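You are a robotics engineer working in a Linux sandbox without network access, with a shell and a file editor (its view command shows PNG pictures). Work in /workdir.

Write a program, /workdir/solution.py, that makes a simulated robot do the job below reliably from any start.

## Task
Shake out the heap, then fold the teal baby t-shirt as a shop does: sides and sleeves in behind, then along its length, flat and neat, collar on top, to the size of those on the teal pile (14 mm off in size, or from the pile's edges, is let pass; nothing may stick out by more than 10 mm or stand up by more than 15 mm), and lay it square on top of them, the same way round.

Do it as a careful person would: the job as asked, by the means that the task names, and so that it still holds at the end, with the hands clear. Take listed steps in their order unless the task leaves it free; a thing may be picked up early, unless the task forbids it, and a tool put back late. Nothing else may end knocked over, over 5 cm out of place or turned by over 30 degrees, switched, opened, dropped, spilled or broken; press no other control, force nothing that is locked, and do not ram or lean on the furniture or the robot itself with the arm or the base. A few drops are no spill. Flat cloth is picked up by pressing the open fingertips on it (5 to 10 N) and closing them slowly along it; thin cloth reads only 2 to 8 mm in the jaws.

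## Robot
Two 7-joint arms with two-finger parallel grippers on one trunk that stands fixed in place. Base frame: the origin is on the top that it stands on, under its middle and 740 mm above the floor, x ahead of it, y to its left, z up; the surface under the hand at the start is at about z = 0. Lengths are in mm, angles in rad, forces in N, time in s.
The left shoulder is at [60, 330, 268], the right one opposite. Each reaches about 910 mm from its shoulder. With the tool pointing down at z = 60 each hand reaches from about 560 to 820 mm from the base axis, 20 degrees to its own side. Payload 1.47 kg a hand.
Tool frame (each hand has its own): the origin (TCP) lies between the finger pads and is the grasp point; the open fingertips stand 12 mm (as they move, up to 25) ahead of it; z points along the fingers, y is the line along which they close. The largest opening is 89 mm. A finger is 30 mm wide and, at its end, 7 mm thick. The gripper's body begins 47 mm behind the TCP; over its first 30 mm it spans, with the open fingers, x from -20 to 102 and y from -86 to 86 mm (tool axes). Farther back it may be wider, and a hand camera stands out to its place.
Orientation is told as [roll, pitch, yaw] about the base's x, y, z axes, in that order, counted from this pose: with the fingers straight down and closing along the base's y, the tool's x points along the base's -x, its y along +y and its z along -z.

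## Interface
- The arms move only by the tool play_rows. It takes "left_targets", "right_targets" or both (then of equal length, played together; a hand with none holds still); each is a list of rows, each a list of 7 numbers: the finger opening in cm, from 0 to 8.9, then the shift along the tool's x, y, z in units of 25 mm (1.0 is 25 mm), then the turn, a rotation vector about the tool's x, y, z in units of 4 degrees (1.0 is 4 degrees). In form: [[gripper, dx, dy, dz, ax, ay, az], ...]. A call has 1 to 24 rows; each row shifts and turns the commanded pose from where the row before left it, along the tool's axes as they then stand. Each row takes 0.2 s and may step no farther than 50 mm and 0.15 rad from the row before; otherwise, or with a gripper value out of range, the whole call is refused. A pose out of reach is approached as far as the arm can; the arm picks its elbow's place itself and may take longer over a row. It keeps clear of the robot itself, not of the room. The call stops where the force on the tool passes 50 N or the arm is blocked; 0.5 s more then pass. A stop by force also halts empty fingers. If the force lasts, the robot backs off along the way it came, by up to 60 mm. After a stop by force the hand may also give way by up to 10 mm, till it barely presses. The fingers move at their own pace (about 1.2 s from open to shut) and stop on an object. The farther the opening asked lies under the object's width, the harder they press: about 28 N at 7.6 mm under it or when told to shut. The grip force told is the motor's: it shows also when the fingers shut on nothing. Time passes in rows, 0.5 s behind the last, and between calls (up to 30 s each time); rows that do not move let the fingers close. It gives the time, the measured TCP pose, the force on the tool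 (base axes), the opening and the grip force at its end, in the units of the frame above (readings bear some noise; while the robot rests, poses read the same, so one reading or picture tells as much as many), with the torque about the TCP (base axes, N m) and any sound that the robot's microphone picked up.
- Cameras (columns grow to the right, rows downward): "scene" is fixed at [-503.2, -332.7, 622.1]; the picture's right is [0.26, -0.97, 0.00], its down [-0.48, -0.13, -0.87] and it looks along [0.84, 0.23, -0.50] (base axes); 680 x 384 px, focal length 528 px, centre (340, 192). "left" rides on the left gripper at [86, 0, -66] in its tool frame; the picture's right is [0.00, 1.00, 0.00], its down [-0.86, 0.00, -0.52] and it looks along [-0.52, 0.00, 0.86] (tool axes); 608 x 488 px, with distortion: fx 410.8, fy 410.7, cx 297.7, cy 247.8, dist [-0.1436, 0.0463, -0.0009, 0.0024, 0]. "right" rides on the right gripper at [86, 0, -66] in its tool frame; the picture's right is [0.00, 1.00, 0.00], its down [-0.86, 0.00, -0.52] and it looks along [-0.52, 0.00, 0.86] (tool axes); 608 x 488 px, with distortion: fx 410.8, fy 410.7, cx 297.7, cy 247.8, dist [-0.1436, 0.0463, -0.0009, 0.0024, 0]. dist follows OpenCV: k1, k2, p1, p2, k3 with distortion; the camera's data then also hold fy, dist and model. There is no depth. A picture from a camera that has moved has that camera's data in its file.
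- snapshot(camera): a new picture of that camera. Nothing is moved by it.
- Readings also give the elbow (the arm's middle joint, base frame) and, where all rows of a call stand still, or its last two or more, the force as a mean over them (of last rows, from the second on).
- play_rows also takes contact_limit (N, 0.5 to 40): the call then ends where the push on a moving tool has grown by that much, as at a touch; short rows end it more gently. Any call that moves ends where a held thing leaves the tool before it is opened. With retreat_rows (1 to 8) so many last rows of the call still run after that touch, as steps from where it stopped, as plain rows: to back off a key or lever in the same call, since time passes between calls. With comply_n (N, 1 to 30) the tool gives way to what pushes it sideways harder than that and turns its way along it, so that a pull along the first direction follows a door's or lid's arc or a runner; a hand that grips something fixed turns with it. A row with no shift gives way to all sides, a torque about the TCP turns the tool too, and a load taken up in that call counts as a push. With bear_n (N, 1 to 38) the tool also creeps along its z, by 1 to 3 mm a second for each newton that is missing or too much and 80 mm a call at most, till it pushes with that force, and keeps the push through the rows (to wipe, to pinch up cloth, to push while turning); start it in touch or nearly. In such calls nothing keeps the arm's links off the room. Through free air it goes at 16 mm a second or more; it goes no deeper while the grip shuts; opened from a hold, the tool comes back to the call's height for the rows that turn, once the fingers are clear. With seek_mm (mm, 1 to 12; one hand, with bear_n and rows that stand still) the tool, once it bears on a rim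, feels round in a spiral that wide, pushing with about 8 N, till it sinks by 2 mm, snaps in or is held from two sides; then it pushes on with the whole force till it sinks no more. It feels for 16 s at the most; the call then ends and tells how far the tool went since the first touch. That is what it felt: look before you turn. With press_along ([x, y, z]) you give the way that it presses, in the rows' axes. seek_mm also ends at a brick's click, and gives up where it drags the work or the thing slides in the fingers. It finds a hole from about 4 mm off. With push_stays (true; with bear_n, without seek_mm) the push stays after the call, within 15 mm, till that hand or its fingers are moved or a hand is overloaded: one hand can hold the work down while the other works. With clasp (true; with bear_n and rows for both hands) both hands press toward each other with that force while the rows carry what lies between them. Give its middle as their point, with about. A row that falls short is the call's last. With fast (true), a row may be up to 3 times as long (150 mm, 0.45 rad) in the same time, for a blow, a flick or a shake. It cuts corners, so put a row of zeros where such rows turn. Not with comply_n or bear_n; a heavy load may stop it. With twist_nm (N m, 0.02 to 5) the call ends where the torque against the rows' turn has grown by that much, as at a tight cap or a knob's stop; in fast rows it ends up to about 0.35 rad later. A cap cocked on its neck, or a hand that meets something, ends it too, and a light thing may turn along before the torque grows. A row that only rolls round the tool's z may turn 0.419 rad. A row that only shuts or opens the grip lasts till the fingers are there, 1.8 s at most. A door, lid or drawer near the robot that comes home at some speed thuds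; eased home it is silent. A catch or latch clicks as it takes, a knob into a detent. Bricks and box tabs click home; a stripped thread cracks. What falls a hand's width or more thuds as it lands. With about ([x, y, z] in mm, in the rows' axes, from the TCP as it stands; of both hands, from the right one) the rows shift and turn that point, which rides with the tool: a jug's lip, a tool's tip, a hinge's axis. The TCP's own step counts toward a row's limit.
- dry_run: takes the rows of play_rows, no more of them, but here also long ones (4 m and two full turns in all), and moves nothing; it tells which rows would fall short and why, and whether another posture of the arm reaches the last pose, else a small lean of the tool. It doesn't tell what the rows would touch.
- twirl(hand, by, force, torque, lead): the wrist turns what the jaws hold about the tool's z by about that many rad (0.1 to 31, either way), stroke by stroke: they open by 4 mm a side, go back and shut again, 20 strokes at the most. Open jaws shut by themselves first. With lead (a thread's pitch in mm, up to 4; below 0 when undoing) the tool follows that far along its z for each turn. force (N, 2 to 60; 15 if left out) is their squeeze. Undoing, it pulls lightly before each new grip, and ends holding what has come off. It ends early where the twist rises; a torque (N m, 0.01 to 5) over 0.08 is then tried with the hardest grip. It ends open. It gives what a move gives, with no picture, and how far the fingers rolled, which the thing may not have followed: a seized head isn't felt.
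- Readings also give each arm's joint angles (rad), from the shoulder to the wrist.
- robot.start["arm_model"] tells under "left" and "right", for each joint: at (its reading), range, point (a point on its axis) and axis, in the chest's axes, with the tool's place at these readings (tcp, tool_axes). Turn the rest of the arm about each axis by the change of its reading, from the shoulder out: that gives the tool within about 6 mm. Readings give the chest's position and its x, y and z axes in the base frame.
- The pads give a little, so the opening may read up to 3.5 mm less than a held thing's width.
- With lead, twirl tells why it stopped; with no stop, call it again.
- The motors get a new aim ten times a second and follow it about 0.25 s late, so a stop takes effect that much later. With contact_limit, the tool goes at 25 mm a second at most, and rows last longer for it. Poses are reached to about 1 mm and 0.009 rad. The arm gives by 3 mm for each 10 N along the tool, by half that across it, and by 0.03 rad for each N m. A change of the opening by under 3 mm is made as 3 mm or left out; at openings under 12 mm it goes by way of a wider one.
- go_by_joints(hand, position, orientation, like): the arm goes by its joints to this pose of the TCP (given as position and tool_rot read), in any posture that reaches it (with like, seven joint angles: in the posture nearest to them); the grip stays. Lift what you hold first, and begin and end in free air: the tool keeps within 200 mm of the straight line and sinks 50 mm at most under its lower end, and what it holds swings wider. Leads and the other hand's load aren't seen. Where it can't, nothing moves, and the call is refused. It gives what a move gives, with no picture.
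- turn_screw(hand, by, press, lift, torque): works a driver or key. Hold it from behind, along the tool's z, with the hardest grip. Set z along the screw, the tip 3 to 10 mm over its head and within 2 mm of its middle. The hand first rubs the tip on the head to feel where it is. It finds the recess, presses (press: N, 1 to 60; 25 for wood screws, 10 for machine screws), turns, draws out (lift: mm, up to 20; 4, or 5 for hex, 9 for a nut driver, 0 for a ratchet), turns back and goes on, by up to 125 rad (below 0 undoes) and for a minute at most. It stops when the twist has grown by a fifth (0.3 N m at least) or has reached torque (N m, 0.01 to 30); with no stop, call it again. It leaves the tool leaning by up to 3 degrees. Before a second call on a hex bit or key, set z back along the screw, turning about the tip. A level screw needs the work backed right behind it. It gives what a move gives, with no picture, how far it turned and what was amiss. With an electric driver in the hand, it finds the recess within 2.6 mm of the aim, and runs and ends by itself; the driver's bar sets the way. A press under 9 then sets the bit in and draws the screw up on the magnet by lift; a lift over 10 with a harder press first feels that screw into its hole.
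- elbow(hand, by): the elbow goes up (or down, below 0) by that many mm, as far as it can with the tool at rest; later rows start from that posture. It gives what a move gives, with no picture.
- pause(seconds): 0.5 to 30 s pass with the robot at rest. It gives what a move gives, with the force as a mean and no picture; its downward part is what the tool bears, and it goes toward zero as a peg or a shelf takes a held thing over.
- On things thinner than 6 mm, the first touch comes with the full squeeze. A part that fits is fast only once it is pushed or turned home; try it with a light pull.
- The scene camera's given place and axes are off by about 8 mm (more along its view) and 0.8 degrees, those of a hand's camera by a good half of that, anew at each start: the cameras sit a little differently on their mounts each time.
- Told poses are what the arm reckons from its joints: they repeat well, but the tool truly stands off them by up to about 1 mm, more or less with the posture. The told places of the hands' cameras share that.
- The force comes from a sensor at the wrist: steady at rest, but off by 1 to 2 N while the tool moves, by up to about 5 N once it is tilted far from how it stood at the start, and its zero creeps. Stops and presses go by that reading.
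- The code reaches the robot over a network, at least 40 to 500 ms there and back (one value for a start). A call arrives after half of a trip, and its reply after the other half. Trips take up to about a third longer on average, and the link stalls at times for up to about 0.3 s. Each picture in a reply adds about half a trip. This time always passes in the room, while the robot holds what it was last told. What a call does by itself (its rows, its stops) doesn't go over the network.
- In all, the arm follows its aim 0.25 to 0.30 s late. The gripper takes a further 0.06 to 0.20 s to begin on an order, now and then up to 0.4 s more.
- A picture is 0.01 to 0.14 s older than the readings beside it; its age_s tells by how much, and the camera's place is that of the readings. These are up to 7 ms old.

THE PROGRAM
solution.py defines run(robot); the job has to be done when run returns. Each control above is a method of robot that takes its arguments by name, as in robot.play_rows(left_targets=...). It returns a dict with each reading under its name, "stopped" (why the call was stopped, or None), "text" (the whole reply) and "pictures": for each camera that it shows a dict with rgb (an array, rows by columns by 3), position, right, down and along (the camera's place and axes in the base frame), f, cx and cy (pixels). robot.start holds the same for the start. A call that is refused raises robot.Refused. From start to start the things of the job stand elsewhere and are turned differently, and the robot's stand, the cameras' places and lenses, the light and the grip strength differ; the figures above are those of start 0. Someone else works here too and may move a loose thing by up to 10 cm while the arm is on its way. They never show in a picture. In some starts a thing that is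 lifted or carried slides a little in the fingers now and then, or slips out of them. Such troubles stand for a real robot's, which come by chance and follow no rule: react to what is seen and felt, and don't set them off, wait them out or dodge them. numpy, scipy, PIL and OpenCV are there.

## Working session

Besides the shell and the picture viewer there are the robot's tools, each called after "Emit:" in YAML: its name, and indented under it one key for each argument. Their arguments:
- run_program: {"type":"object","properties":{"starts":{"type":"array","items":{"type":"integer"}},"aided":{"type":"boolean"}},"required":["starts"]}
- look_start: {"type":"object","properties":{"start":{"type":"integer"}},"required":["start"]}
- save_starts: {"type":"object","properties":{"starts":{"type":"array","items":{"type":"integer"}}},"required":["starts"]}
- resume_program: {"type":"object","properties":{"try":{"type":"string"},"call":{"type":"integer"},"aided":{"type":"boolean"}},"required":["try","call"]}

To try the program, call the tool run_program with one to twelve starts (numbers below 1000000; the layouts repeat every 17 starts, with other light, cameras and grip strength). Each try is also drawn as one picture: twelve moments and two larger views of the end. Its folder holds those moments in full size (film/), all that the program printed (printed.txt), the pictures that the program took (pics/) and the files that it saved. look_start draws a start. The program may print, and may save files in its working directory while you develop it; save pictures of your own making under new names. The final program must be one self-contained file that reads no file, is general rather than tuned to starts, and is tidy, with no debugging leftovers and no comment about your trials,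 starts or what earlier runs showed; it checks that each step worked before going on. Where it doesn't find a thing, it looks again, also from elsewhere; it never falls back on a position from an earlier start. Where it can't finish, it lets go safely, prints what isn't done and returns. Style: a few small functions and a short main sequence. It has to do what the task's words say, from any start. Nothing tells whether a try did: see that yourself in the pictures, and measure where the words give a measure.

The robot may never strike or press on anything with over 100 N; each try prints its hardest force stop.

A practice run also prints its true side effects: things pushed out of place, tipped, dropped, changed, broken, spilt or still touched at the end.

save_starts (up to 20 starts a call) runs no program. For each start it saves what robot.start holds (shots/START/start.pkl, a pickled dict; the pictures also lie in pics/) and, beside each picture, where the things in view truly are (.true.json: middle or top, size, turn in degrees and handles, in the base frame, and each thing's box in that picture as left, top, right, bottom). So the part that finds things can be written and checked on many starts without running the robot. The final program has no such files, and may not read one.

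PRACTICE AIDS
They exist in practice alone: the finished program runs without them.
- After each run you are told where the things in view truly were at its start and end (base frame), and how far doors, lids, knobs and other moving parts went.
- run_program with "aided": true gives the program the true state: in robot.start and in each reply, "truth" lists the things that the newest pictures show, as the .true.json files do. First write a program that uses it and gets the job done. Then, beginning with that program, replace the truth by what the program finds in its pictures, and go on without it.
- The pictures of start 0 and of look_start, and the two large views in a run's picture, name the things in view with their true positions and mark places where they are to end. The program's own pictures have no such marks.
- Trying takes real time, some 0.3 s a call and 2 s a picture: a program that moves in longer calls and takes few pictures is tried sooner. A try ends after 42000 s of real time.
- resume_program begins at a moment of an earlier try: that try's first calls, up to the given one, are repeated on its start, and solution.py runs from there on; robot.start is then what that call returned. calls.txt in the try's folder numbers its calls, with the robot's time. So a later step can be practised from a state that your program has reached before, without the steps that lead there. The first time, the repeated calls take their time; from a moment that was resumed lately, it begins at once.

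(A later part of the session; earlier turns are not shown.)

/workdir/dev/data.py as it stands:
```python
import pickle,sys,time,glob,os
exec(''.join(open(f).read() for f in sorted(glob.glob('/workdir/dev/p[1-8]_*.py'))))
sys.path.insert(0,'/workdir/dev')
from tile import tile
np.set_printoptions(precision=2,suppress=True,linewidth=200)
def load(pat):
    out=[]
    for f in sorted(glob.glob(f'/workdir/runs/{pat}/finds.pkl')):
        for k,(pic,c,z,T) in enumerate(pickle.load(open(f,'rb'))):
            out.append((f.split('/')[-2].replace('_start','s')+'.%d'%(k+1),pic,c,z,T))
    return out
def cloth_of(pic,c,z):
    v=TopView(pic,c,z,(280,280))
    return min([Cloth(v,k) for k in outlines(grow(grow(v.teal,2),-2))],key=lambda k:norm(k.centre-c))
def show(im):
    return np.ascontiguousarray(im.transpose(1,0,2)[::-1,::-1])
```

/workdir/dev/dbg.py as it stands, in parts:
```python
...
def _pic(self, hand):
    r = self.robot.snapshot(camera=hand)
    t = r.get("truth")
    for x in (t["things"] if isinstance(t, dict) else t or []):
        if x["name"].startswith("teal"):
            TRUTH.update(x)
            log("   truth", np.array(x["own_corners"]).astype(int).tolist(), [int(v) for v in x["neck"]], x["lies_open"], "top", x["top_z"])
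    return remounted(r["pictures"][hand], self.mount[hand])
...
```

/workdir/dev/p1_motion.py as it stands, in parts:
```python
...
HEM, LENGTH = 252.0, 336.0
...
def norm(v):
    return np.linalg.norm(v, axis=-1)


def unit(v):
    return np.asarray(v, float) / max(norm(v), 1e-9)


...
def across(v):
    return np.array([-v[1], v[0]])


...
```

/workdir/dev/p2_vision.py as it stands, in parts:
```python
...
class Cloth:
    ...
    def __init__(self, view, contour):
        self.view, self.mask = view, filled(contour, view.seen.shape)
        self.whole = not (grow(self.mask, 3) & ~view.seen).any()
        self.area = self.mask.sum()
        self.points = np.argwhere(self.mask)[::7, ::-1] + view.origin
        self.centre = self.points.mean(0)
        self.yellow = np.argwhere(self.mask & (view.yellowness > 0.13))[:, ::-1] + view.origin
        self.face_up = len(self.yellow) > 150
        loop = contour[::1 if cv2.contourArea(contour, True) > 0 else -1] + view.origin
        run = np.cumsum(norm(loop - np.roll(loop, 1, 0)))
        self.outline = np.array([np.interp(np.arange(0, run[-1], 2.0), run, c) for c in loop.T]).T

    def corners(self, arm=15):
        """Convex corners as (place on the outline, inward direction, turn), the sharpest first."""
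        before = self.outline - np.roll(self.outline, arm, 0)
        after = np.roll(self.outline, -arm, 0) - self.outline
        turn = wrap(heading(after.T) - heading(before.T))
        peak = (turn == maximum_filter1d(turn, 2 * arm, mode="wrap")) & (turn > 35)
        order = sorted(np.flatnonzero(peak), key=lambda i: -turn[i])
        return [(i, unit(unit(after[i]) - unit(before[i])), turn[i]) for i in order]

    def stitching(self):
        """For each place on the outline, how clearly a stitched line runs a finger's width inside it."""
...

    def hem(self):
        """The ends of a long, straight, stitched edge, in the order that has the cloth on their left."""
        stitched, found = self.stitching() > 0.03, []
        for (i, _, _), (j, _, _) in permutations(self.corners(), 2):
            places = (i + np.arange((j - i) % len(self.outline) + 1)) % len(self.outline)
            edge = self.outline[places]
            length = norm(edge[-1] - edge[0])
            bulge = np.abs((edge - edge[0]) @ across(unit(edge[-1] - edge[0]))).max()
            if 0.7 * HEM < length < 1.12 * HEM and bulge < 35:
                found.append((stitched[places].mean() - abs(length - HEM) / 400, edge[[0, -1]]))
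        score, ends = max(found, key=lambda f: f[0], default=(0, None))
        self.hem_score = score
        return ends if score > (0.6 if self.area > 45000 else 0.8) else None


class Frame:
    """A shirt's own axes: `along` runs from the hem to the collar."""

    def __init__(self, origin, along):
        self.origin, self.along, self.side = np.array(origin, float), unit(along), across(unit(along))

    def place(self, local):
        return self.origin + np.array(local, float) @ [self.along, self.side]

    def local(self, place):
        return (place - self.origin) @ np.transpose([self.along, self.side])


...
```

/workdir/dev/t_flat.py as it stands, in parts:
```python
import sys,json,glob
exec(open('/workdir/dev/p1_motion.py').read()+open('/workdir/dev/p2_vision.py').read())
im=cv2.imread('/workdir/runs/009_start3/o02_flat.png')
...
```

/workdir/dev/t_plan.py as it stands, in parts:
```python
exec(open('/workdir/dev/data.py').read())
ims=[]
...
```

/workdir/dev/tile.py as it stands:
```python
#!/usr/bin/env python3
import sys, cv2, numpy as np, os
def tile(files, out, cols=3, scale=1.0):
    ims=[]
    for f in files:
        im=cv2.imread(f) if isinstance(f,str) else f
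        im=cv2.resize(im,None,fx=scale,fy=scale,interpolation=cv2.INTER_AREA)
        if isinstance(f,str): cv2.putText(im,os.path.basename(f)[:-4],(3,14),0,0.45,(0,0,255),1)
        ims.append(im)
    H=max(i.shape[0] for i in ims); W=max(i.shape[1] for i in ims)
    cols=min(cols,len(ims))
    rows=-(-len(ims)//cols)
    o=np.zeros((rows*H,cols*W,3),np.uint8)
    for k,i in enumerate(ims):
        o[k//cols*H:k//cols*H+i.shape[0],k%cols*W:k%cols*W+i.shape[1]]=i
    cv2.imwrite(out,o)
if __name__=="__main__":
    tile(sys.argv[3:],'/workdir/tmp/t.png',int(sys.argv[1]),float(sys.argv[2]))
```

Emit:
run_program:
  starts: [0,1,3,4,6,7]
  aided: true

```text
start 0: the program ran to its end; ended at 173 s after 64 calls; force stops 0; side effects: none; picture: runs/019_start0/film.png
truly, at the start (base frame, mm): teal baby t-shirt middle [133.0, -106.0, 32.0], its own corners (two of the hem, then the upper outer ends) [[86.0, -141.0, 2.0], [119.0, -129.0, 2.0], [216.0, -157.0, 5.0], [98.0, -33.0, 6.0]], the middle of its top edge [217.0, -61.0, 8.0], 23% lying open; box leaflet middle [537.0, 180.0, 133.0], turned -90.0 degrees; purple washcloth middle [469.0, -359.0, 28.0], its own corners [[479.0, -351.0, 11.0], [563.0, -323.0, 19.0], [568.0, -302.0, 27.0], [359.0, -298.0, 27.0]], 25% lying open; small wicker basket middle [463.0, -350.0, 35.0], turned -90.0 degrees; folded baby t-shirt middle [245.0, -573.0, 30.0], turned -99.0 degrees; filler leaflet middle [537.0, -670.0, 133.0], turned -90.0 degrees; folded baby t-shirt middle [253.0, -578.0, 10.0], turned -101.0 degrees
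truly, at the end (base frame, mm): teal baby t-shirt middle [268.0, -3.0, 10.0], its own corners (two of the hem, then the upper outer ends) [[106.0, 124.0, 2.0], [111.0, -120.0, 8.0], [347.0, -162.0, 1.0], [346.0, 161.0, 11.0]], the middle of its top edge [382.0, -16.0, 4.0], 78% lying open; small wicker basket middle [463.0, -350.0, 35.0], turned -90.0 degrees; purple washcloth middle [469.0, -359.0, 28.0], its own corners [[479.0, -351.0, 11.0], [563.0, -323.0, 19.0], [568.0, -302.0, 27.0], [359.0, -298.0, 27.0]], 25% lying open; folded baby t-shirt middle [245.0, -573.0, 30.0], turned -99.0 degrees; folded baby t-shirt middle [253.0, -578.0, 10.0], turned -101.0 degrees; box leaflet middle [537.0, 180.0, 133.0], turned -90.0 degrees
SETBACK the left hand fell short by 131 mm
t 172.7 real 1452

start 1: the program ran to its end; ended at 227 s after 79 calls; force stops 0; side effects: none; picture: runs/019_start1/film.png
truly, at the start (base frame, mm): teal baby t-shirt middle [133.0, -106.0, 32.0], its own corners (two of the hem, then the upper outer ends) [[86.0, -141.0, 2.0], [119.0, -129.0, 2.0], [216.0, -157.0, 5.0], [98.0, -33.0, 6.0]], the middle of its top edge [217.0, -61.0, 8.0], 23% lying open; purple washcloth middle [469.0, -359.0, 28.0], its own corners [[479.0, -351.0, 11.0], [563.0, -323.0, 19.0], [568.0, -302.0, 27.0], [359.0, -298.0, 27.0]], 25% lying open; small wicker basket middle [463.0, -350.0, 35.0], turned -90.0 degrees; box leaflet middle [537.0, 180.0, 133.0], turned -90.0 degrees; filler leaflet middle [537.0, -670.0, 133.0], turned -90.0 degrees; folded baby t-shirt middle [184.0, -528.0, 30.0], turned -63.0 degrees; folded baby t-shirt middle [189.0, -517.0, 10.0], turned -66.0 degrees
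truly, at the end (base frame, mm): teal baby t-shirt middle [256.0, 13.0, 12.0], its own corners (two of the hem, then the upper outer ends) [[157.0, -15.0, 33.0], [258.0, 165.0, 25.0], [343.0, -24.0, 15.0], [196.0, -94.0, 1.0]], the middle of its top edge [297.0, -110.0, 33.0], 54% lying open; box leaflet middle [537.0, 180.0, 133.0], turned -90.0 degrees; folded baby t-shirt middle [184.0, -528.0, 30.0], turned -63.0 degrees; folded baby t-shirt middle [189.0, -517.0, 10.0], turned -66.0 degrees; purple washcloth middle [469.0, -359.0, 28.0], its own corners [[479.0, -351.0, 11.0], [563.0, -323.0, 19.0], [568.0, -302.0, 27.0], [359.0, -298.0, 27.0]], 25% lying open; small wicker basket middle [463.0, -350.0, 35.0], turned -90.0 degrees; filler leaflet middle [537.0, -670.0, 133.0], turned -90.0 degrees
SETBACK the shirt would not spread out flat
t 226.6 real 1832

start 3: the program ran to its end; ended at 218 s after 79 calls; force stops 0; side effects: none; picture: runs/019_start3/film.png
truly, at the start (base frame, mm): teal baby t-shirt middle [133.0, -106.0, 32.0], its own corners (two of the hem, then the upper outer ends) [[86.0, -142.0, 2.0], [119.0, -129.0, 2.0], [216.0, -157.0, 5.0], [98.0, -33.0, 6.0]], the middle of its top edge [217.0, -61.0, 8.0], 23% lying open; purple washcloth middle [469.0, -359.0, 28.0], its own corners [[479.0, -351.0, 11.0], [563.0, -323.0, 19.0], [568.0, -302.0, 27.0], [359.0, -298.0, 27.0]], 25% lying open; small wicker basket middle [463.0, -350.0, 35.0], turned -90.0 degrees; filler leaflet middle [537.0, -670.0, 133.0], turned -90.0 degrees; box leaflet middle [537.0, 180.0, 133.0], turned -90.0 degrees; folded baby t-shirt middle [178.0, -530.0, 30.0], turned -107.0 degrees; folded baby t-shirt middle [186.0, -537.0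, 10.0], turned -109.0 degrees
truly, at the end (base frame, mm): teal baby t-shirt middle [244.0, 9.0, 12.0], its own corners (two of the hem, then the upper outer ends) [[160.0, -15.0, 3.0], [250.0, -143.0, 2.0], [252.0, -59.0, 1.0], [254.0, 185.0, 33.0]], the middle of its top edge [183.0, 43.0, 2.0], 47% lying open; box leaflet middle [537.0, 180.0, 133.0], turned -90.0 degrees; folded baby t-shirt middle [178.0, -530.0, 30.0], turned -107.0 degrees; folded baby t-shirt middle [186.0, -537.0, 10.0], turned -109.0 degrees; purple washcloth middle [469.0, -359.0, 28.0], its own corners [[479.0, -351.0, 11.0], [563.0, -323.0, 19.0], [568.0, -302.0, 27.0], [359.0, -298.0, 27.0]], 25% lying open; small wicker basket middle [463.0, -350.0, 35.0], turned -90.0 degrees; filler leaflet middle [537.0, -670.0, 133.0], turned -90.0 degrees
SETBACK the shirt would not spread out flat
t 217.7 real 2017

start 4: the program ran to its end; ended at 25 s after 19 calls; force stops 0; side effects: none; picture: runs/019_start4/film.png
truly, at the start (base frame, mm): teal baby t-shirt middle [133.0, -106.0, 32.0], its own corners (two of the hem, then the upper outer ends) [[86.0, -141.0, 2.0], [119.0, -129.0, 2.0], [216.0, -157.0, 5.0], [98.0, -33.0, 6.0]], the middle of its top edge [217.0, -61.0, 8.0], 23% lying open; box leaflet middle [537.0, 180.0, 133.0], turned -90.0 degrees; filler leaflet middle [537.0, -670.0, 133.0], turned -90.0 degrees; folded baby t-shirt middle [218.0, -594.0, 30.0], turned -111.0 degrees; folded baby t-shirt middle [226.0, -598.0, 10.0], turned -113.0 degrees; purple washcloth middle [469.0, -359.0, 28.0], its own corners [[479.0, -351.0, 11.0], [563.0, -323.0, 19.0], [568.0, -302.0, 27.0], [359.0, -298.0, 27.0]], 25% lying open; small wicker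 basket middle [463.0, -350.0, 35.0], turned -90.0 degrees
truly, at the end (base frame, mm): teal baby t-shirt middle [133.0, -106.0, 32.0], its own corners (two of the hem, then the upper outer ends) [[86.0, -141.0, 2.0], [119.0, -129.0, 2.0], [216.0, -157.0, 5.0], [98.0, -33.0, 6.0]], the middle of its top edge [217.0, -61.0, 8.0], 23% lying open; folded baby t-shirt middle [218.0, -594.0, 30.0], turned -111.0 degrees; folded baby t-shirt middle [226.0, -598.0, 10.0], turned -113.0 degrees; purple washcloth middle [469.0, -359.0, 28.0], its own corners [[479.0, -351.0, 11.0], [563.0, -323.0, 19.0], [568.0, -302.0, 27.0], [359.0, -298.0, 27.0]], 25% lying open; small wicker basket middle [463.0, -350.0, 35.0], turned -90.0 degrees; filler leaflet middle [537.0, -670.0, 133.0], turned -90.0 degrees
SETBACK the left hand fell short by 21 mm
t 24.7 real 32

start 6: the program ran to its end; ended at 202 s after 79 calls; force stops 0; side effects: none; picture: runs/019_start6/film.png
truly, at the start (base frame, mm): teal baby t-shirt middle [133.0, -106.0, 32.0], its own corners (two of the hem, then the upper outer ends) [[86.0, -142.0, 2.0], [119.0, -129.0, 2.0], [216.0, -157.0, 5.0], [98.0, -33.0, 6.0]], the middle of its top edge [217.0, -61.0, 8.0], 23% lying open; folded baby t-shirt middle [202.0, -480.0, 30.0], turned -96.0 degrees; purple washcloth middle [469.0, -359.0, 28.0], its own corners [[479.0, -351.0, 11.0], [563.0, -323.0, 19.0], [568.0, -302.0, 27.0], [359.0, -298.0, 27.0]], 25% lying open; small wicker basket middle [463.0, -350.0, 35.0], turned -90.0 degrees; folded baby t-shirt middle [210.0, -483.0, 10.0], turned -99.0 degrees; box leaflet middle [537.0, 180.0, 133.0], turned -90.0 degrees; filler leaflet middle [537.0, -670.0, 133.0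], turned -90.0 degrees
truly, at the end (base frame, mm): teal baby t-shirt middle [260.0, 28.0, 14.0], its own corners (two of the hem, then the upper outer ends) [[230.0, 219.0, 38.0], [199.0, 13.0, 14.0], [224.0, -112.0, 3.0], [255.0, -17.0, 33.0]], the middle of its top edge [298.0, -81.0, 10.0], 36% lying open; box leaflet middle [537.0, 180.0, 133.0], turned -90.0 degrees
SETBACK the shirt would not spread out flat
t 201.8 real 1738

start 7: the program ran to its end; ended at 215 s after 79 calls; force stops 0; side effects: none; picture: runs/019_start7/film.png
truly, at the start (base frame, mm): teal baby t-shirt middle [133.0, -106.0, 32.0], its own corners (two of the hem, then the upper outer ends) [[86.0, -141.0, 2.0], [119.0, -129.0, 2.0], [216.0, -157.0, 5.0], [98.0, -33.0, 6.0]], the middle of its top edge [217.0, -61.0, 8.0], 23% lying open; filler leaflet middle [537.0, -670.0, 133.0], turned -90.0 degrees; purple washcloth middle [469.0, -359.0, 28.0], its own corners [[479.0, -351.0, 11.0], [563.0, -323.0, 19.0], [568.0, -302.0, 27.0], [359.0, -298.0, 27.0]], 25% lying open; small wicker basket middle [463.0, -350.0, 35.0], turned -90.0 degrees; box leaflet middle [537.0, 180.0, 133.0], turned -90.0 degrees; folded baby t-shirt middle [167.0, -495.0, 30.0], turned -109.0 degrees; folded baby t-shirt middle [175.0, -500.0, 10.0], turned -112.0 degrees
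truly, at the end (base frame, mm): teal baby t-shirt middle [267.0, -17.0, 8.0], its own corners (two of the hem, then the upper outer ends) [[123.0, -118.0, 7.0], [120.0, 119.0, 7.0], [391.0, 139.0, 1.0], [286.0, -99.0, 1.0]], the middle of its top edge [416.0, -63.0, 2.0], 72% lying open; folded baby t-shirt middle [167.0, -495.0, 30.0], turned -109.0 degrees; box leaflet middle [537.0, 180.0, 133.0], turned -90.0 degrees; folded baby t-shirt middle [175.0, -500.0, 10.0], turned -112.0 degrees; small wicker basket middle [463.0, -350.0, 35.0], turned -90.0 degrees; purple washcloth middle [469.0, -359.0, 28.0], its own corners [[479.0, -351.0, 11.0], [563.0, -323.0, 19.0], [568.0, -302.0, 27.0], [359.0, -298.0, 27.0]], 25% lying open
SETBACK the shirt would not spread out flat
t 215.4 real 1953
```

```bash
cd /workdir; for s in 0 4; do echo == $s; grep survey runs/019_start$s/log.txt | cut -c1-150; tail -4 runs/019_start$s/log.txt | cut -c1-230; done; for s in 0 1 3 6 7; do echo $s $(grep -h "^find\|assign" runs/019_start$s/log.txt | sed -E 's/^find ([0-9]+) .* ([0-9.-]+) misfit (.*)/| #\1 \2 \3/; s/ *assign least ([-0-9]+) (None|\{).*/a\1/'); done; dev/tile.py 7 0.44 $(for s in 1 3 6 7 0; do ls -v runs/019_start$s/o*.png | tail -n +2; done)
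```

```text
== 0
survey [ 126.9237435  -106.01213172] [ 245.30485762 -575.9480737 ] [244.   0.] [13, 12, 12, -80, 32, 25]
   truth [[106, 124, 2], [111, -120, 8], [347, -162, 1], [346, 161, 11]] [382, -16, 4] 0.78 top 40.0
find 7 [252.  -1.] 76453 whole up hem [[106.0, 122.0], [110.0, -122.0]] 0.75 misfit 37.3
  assign least 6 {'left': [117.0, 109.0, 26.0, 91.0], 'right': [121.0, -109.0, 26.0, 91.0]}
  mv t=172.7 real=1452 l cmd[117, 109, 131, 91, 0, 32] got[144, 65, 251] yaw127 w55.2 F[0, 0, 0] r cmd[121, -109, 131, 91, 0, 32] got[184, -273, 230] yaw133 w54.7 F[1, 0, 0] 
== 4
survey [ 122.65430017 -102.86509275] [ 212.51452991 -596.10940171] [240. -24.] [10, 10, 10, -24, 29, 29]
   truth [[86, -141, 2], [119, -129, 2], [216, -157, 5], [98, -33, 6]] [217, -61, 8] 0.23 top 108.0
find 2 [ 125. -104.] 21642 whole up hem None 0 misfit inf
  assign least 29 {'left': [48.0, -146.0, 25.0, 167.0]}
  mv t=24.7 real=32 l cmd[48, -146, 130, 167, 0, 40] got[54, -127, 136] yaw167 w40.0 F[0, 0, 0] r cmd[260, -460, 340, 180, 0, 89] got[259, -460, 342] yaw-180 w89.0 F[0, 0, 0] 
0 | #1 0 inf | #2 0 inf a-7 a31 | #3 0.27 inf a15 | #4 0 inf a60 | #5 0.17 inf a14 | #6 1.0 42.6 a7 | #7 0.75 37.3 a6
1 | #1 0 inf | #2 0 inf a-6 a37 | #3 0 inf a14 | #4 0 inf a70 | #5 0.52 inf a11 | #6 0.9 65.5 a9 | #7 0.79 28.9 a8 | #8 0.26 inf a37
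3 | #1 0 inf | #2 0 inf a37 | #3 0 inf a14 | #4 0.36 inf a37 | #5 0.18 inf a15 | #6 0.36 inf a56 | #7 0.57 inf a20 | #8 0.27 inf a37
6 | #1 0 inf | #2 0 inf a31 | #3 0.03 inf a11 | #4 0.07 inf a64 | #5 0.5 inf a21 | #6 0.31 inf a63 | #7 0.86 79.7 a7 | #8 0.05 inf a14
7 | #1 0 inf | #2 0 inf a-9 a37 | #3 0.55 inf a18 | #4 -0.17 inf a65 | #5 0.46 inf a18 | #6 -0.01 inf a54 | #7 0.01 inf a8 | #8 0.82 55.6 a9
```

View /workdir/tmp/t.png

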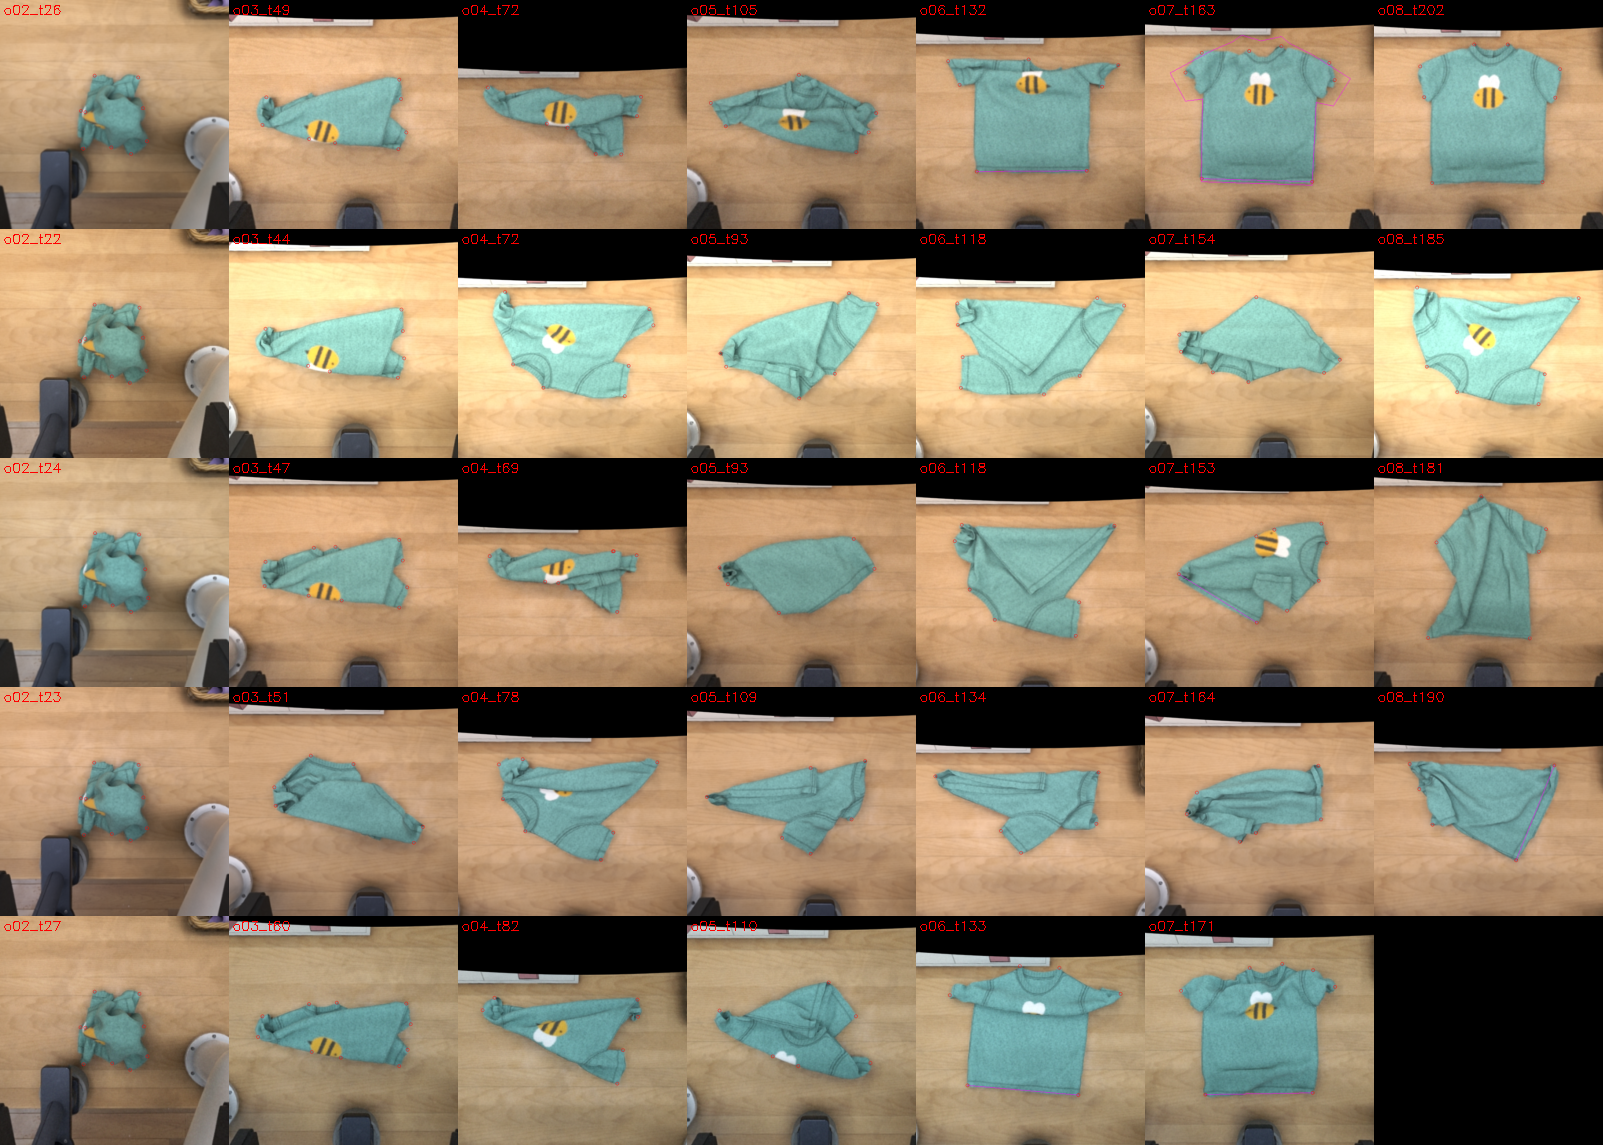

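```bash
cd /workdir
tail -3 runs/019_start0/calls.txt | cut -c1-600; ls runs/019_start0; python3 - <<'E'
s=open('/workdir/dev/p2_vision.py').read()
a=s.index('    def hem(self)'); b=s.index('class Frame')
s=s[:a]+'''    def stitched_edges(self, shortest, longest, bulge):
        """Straight edges between corners as (share that is stitched, ends); the cloth lies on their left."""
        found = []
        for (i, _, _), (j, _, _) in permutations(self.corners(), 2):
            places = (i + np.arange((j - i) % len(self.outline) + 1)) % len(self.outline)
            edge = self.outline[places] - self.outline[i]
            if shortest < norm(edge[-1]) < longest and np.abs(edge @ across(unit(edge[-1]))).max() < bulge:
                found.append((self.stitched[places].mean(), self.outline[[i, j]]))
        return found

    def hem(self):
        """The hem's two corners, if it lies open to view."""
        found = [(share - abs(norm(ends[1] - ends[0]) - HEM) / 400, ends)
                 for share, ends in self.stitched_edges(0.7 * HEM, 1.12 * HEM, 35)]
        score, ends = max(found, key=lambda f: f[0], default=(0, None))
        self.hem_score = score
        return ends if score > (0.6 if self.area > 45000 else 0.8) else None

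    def cuffs(self):
        return [ends for share, ends in sorted(self.stitched_edges(45, 90, 9), key=lambda f: -f[0]) if share > 0.6]


'''+s[b:]
s=s.replace("for c in loop.T]).T\n","for c in loop.T]).T\n        self.stitched = self.stitching() > 0.03\n")
s=s.replace("maximum_filter1d(turn, 2 * arm, mode","maximum_filter1d(turn, 2 * arm - 5, mode")
open('/workdir/dev/p2_vision.py','w').write(s)
E
cat > dev/t_cuff.py <<'E'
exec(open('/workdir/dev/data.py').read())
D=load(sys.argv[1])
ims=[]
for name,pic,c,z,T in D:
    if z>10: continue
    cl=cloth_of(pic,c,z)
    im=cl.view.rgb[...,::-1].copy()
    for p in cl.outline[cl.stitched]: cv2.circle(im,tuple(int(v) for v in p-cl.view.origin),1,(0,255,255),-1)
    for sh,e in cl.stitched_edges(45,90,9):
        if sh>.4: cv2.polylines(im,[(e-cl.view.origin).astype(np.int32)],False,(255,0,255) if sh>.6 else (255,0,0),5)
    e=cl.hem()
    if e is not None: cv2.polylines(im,[(e-cl.view.origin).astype(np.int32)],False,(0,0,0),3)
    for k,p in enumerate(np.array(T['own_corners'])[:,:2] if T else []): cv2.circle(im,tuple(int(v) for v in p-cl.view.origin),8,(0,0,255) if k<2 else (255,255,255),2)
    im=show(im)[90:-90,50:-50].copy(); cv2.putText(im,name,(3,24),0,1,(0,0,255),2); ims.append(im)
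tile(ims[:40],'/workdir/tmp/t.png',8,0.42)
E
python3 dev/t_cuff.py '019_*'
```

```text
62 170.8 s play_rows
63 171.0 s snapshot
64 172.7 s play_rows
calls.txt
cell.pkl
film
film.png
finds.pkl
log.txt
o01_t22.png
o02_t27.png
o03_t60.png
o04_t82.png
o05_t110.png
o06_t133.png
o07_t171.png
pics
printed.txt
solution.py
```

View /workdir/tmp/t.png

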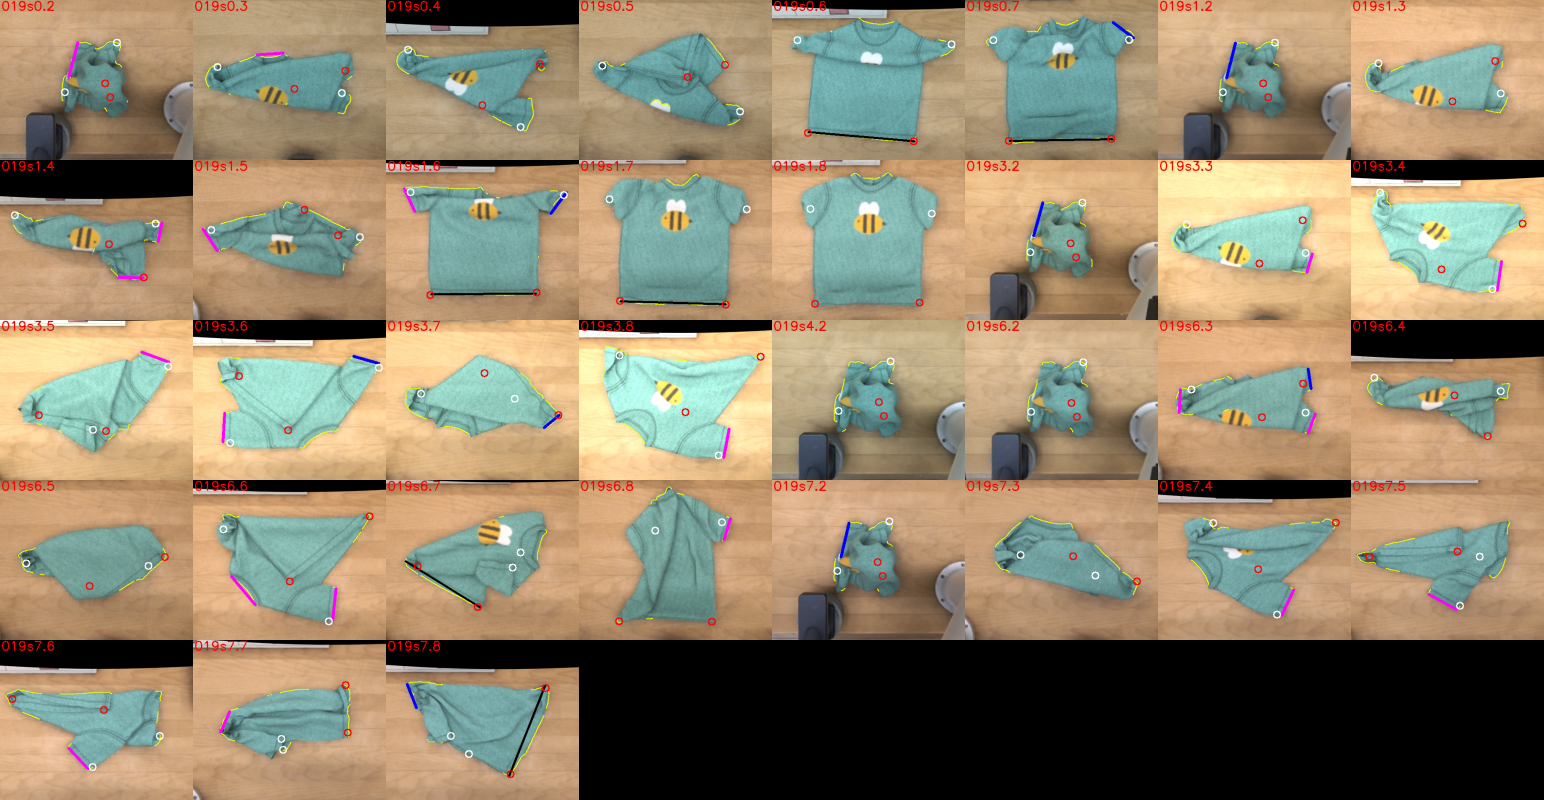

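```bash
cd /workdir; ls dev runs; wc -l dev/*.py
```

```text
dev:
build.sh
data.py
dbg.py
e1.py
e10.py
e11.py
e12.py
e2.py
e3.py
e4.py
e5.py
e6.py
e7.py
e8.py
e9.py
lib0.py
m1.py
m2.py
mk.sh
p1_motion.py
p2_vision.py
p3_cell.py
p4_unfold.py
p5_fold.py
sheet.sh
showpk.py
t_cal.py
t_cuff.py
t_flat.py
t_hem.py
t_hem0.py
t_plan.py
t_survey.py
tile.py

runs:
002_start1
003_start0
004_start0
005_start0
006_start0
006_start1
006_start3
007_start0
007_start1
007_start3
007_start4
008_start0
008_start1
008_start3
008_start4
009_start3
010_start3
011_start3
012_start3
013_start3
014_start3
015_start3
016_start3
017_start0
017_start16
017_start2
017_start4
017_start6
017_start7
018_start0
018_start1
018_start3
018_start4
018_start6
018_start7
019_start0
019_start1
019_start3
019_start4
019_start6
019_start7
   16 dev/data.py
   59 dev/dbg.py
   11 dev/e1.py
   19 dev/e10.py
   18 dev/e11.py
   29 dev/e12.py
   19 dev/e2.py
   18 dev/e3.py
   15 dev/e4.py
   33 dev/e5.py
   17 dev/e6.py
   35 dev/e7.py
   22 dev/e8.py
   15 dev/e9.py
  225 dev/lib0.py
   10 dev/m1.py
   19 dev/m2.py
  196 dev/p1_motion.py
  250 dev/p2_vision.py
  135 dev/p3_cell.py
  101 dev/p4_unfold.py
   74 dev/p5_fold.py
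    6 dev/showpk.py
   24 dev/t_cal.py
   15 dev/t_cuff.py
   10 dev/t_flat.py
   18 dev/t_hem.py
   13 dev/t_hem0.py
   44 dev/t_plan.py
   26 dev/t_survey.py
   18 dev/tile.py
 1510 total
```

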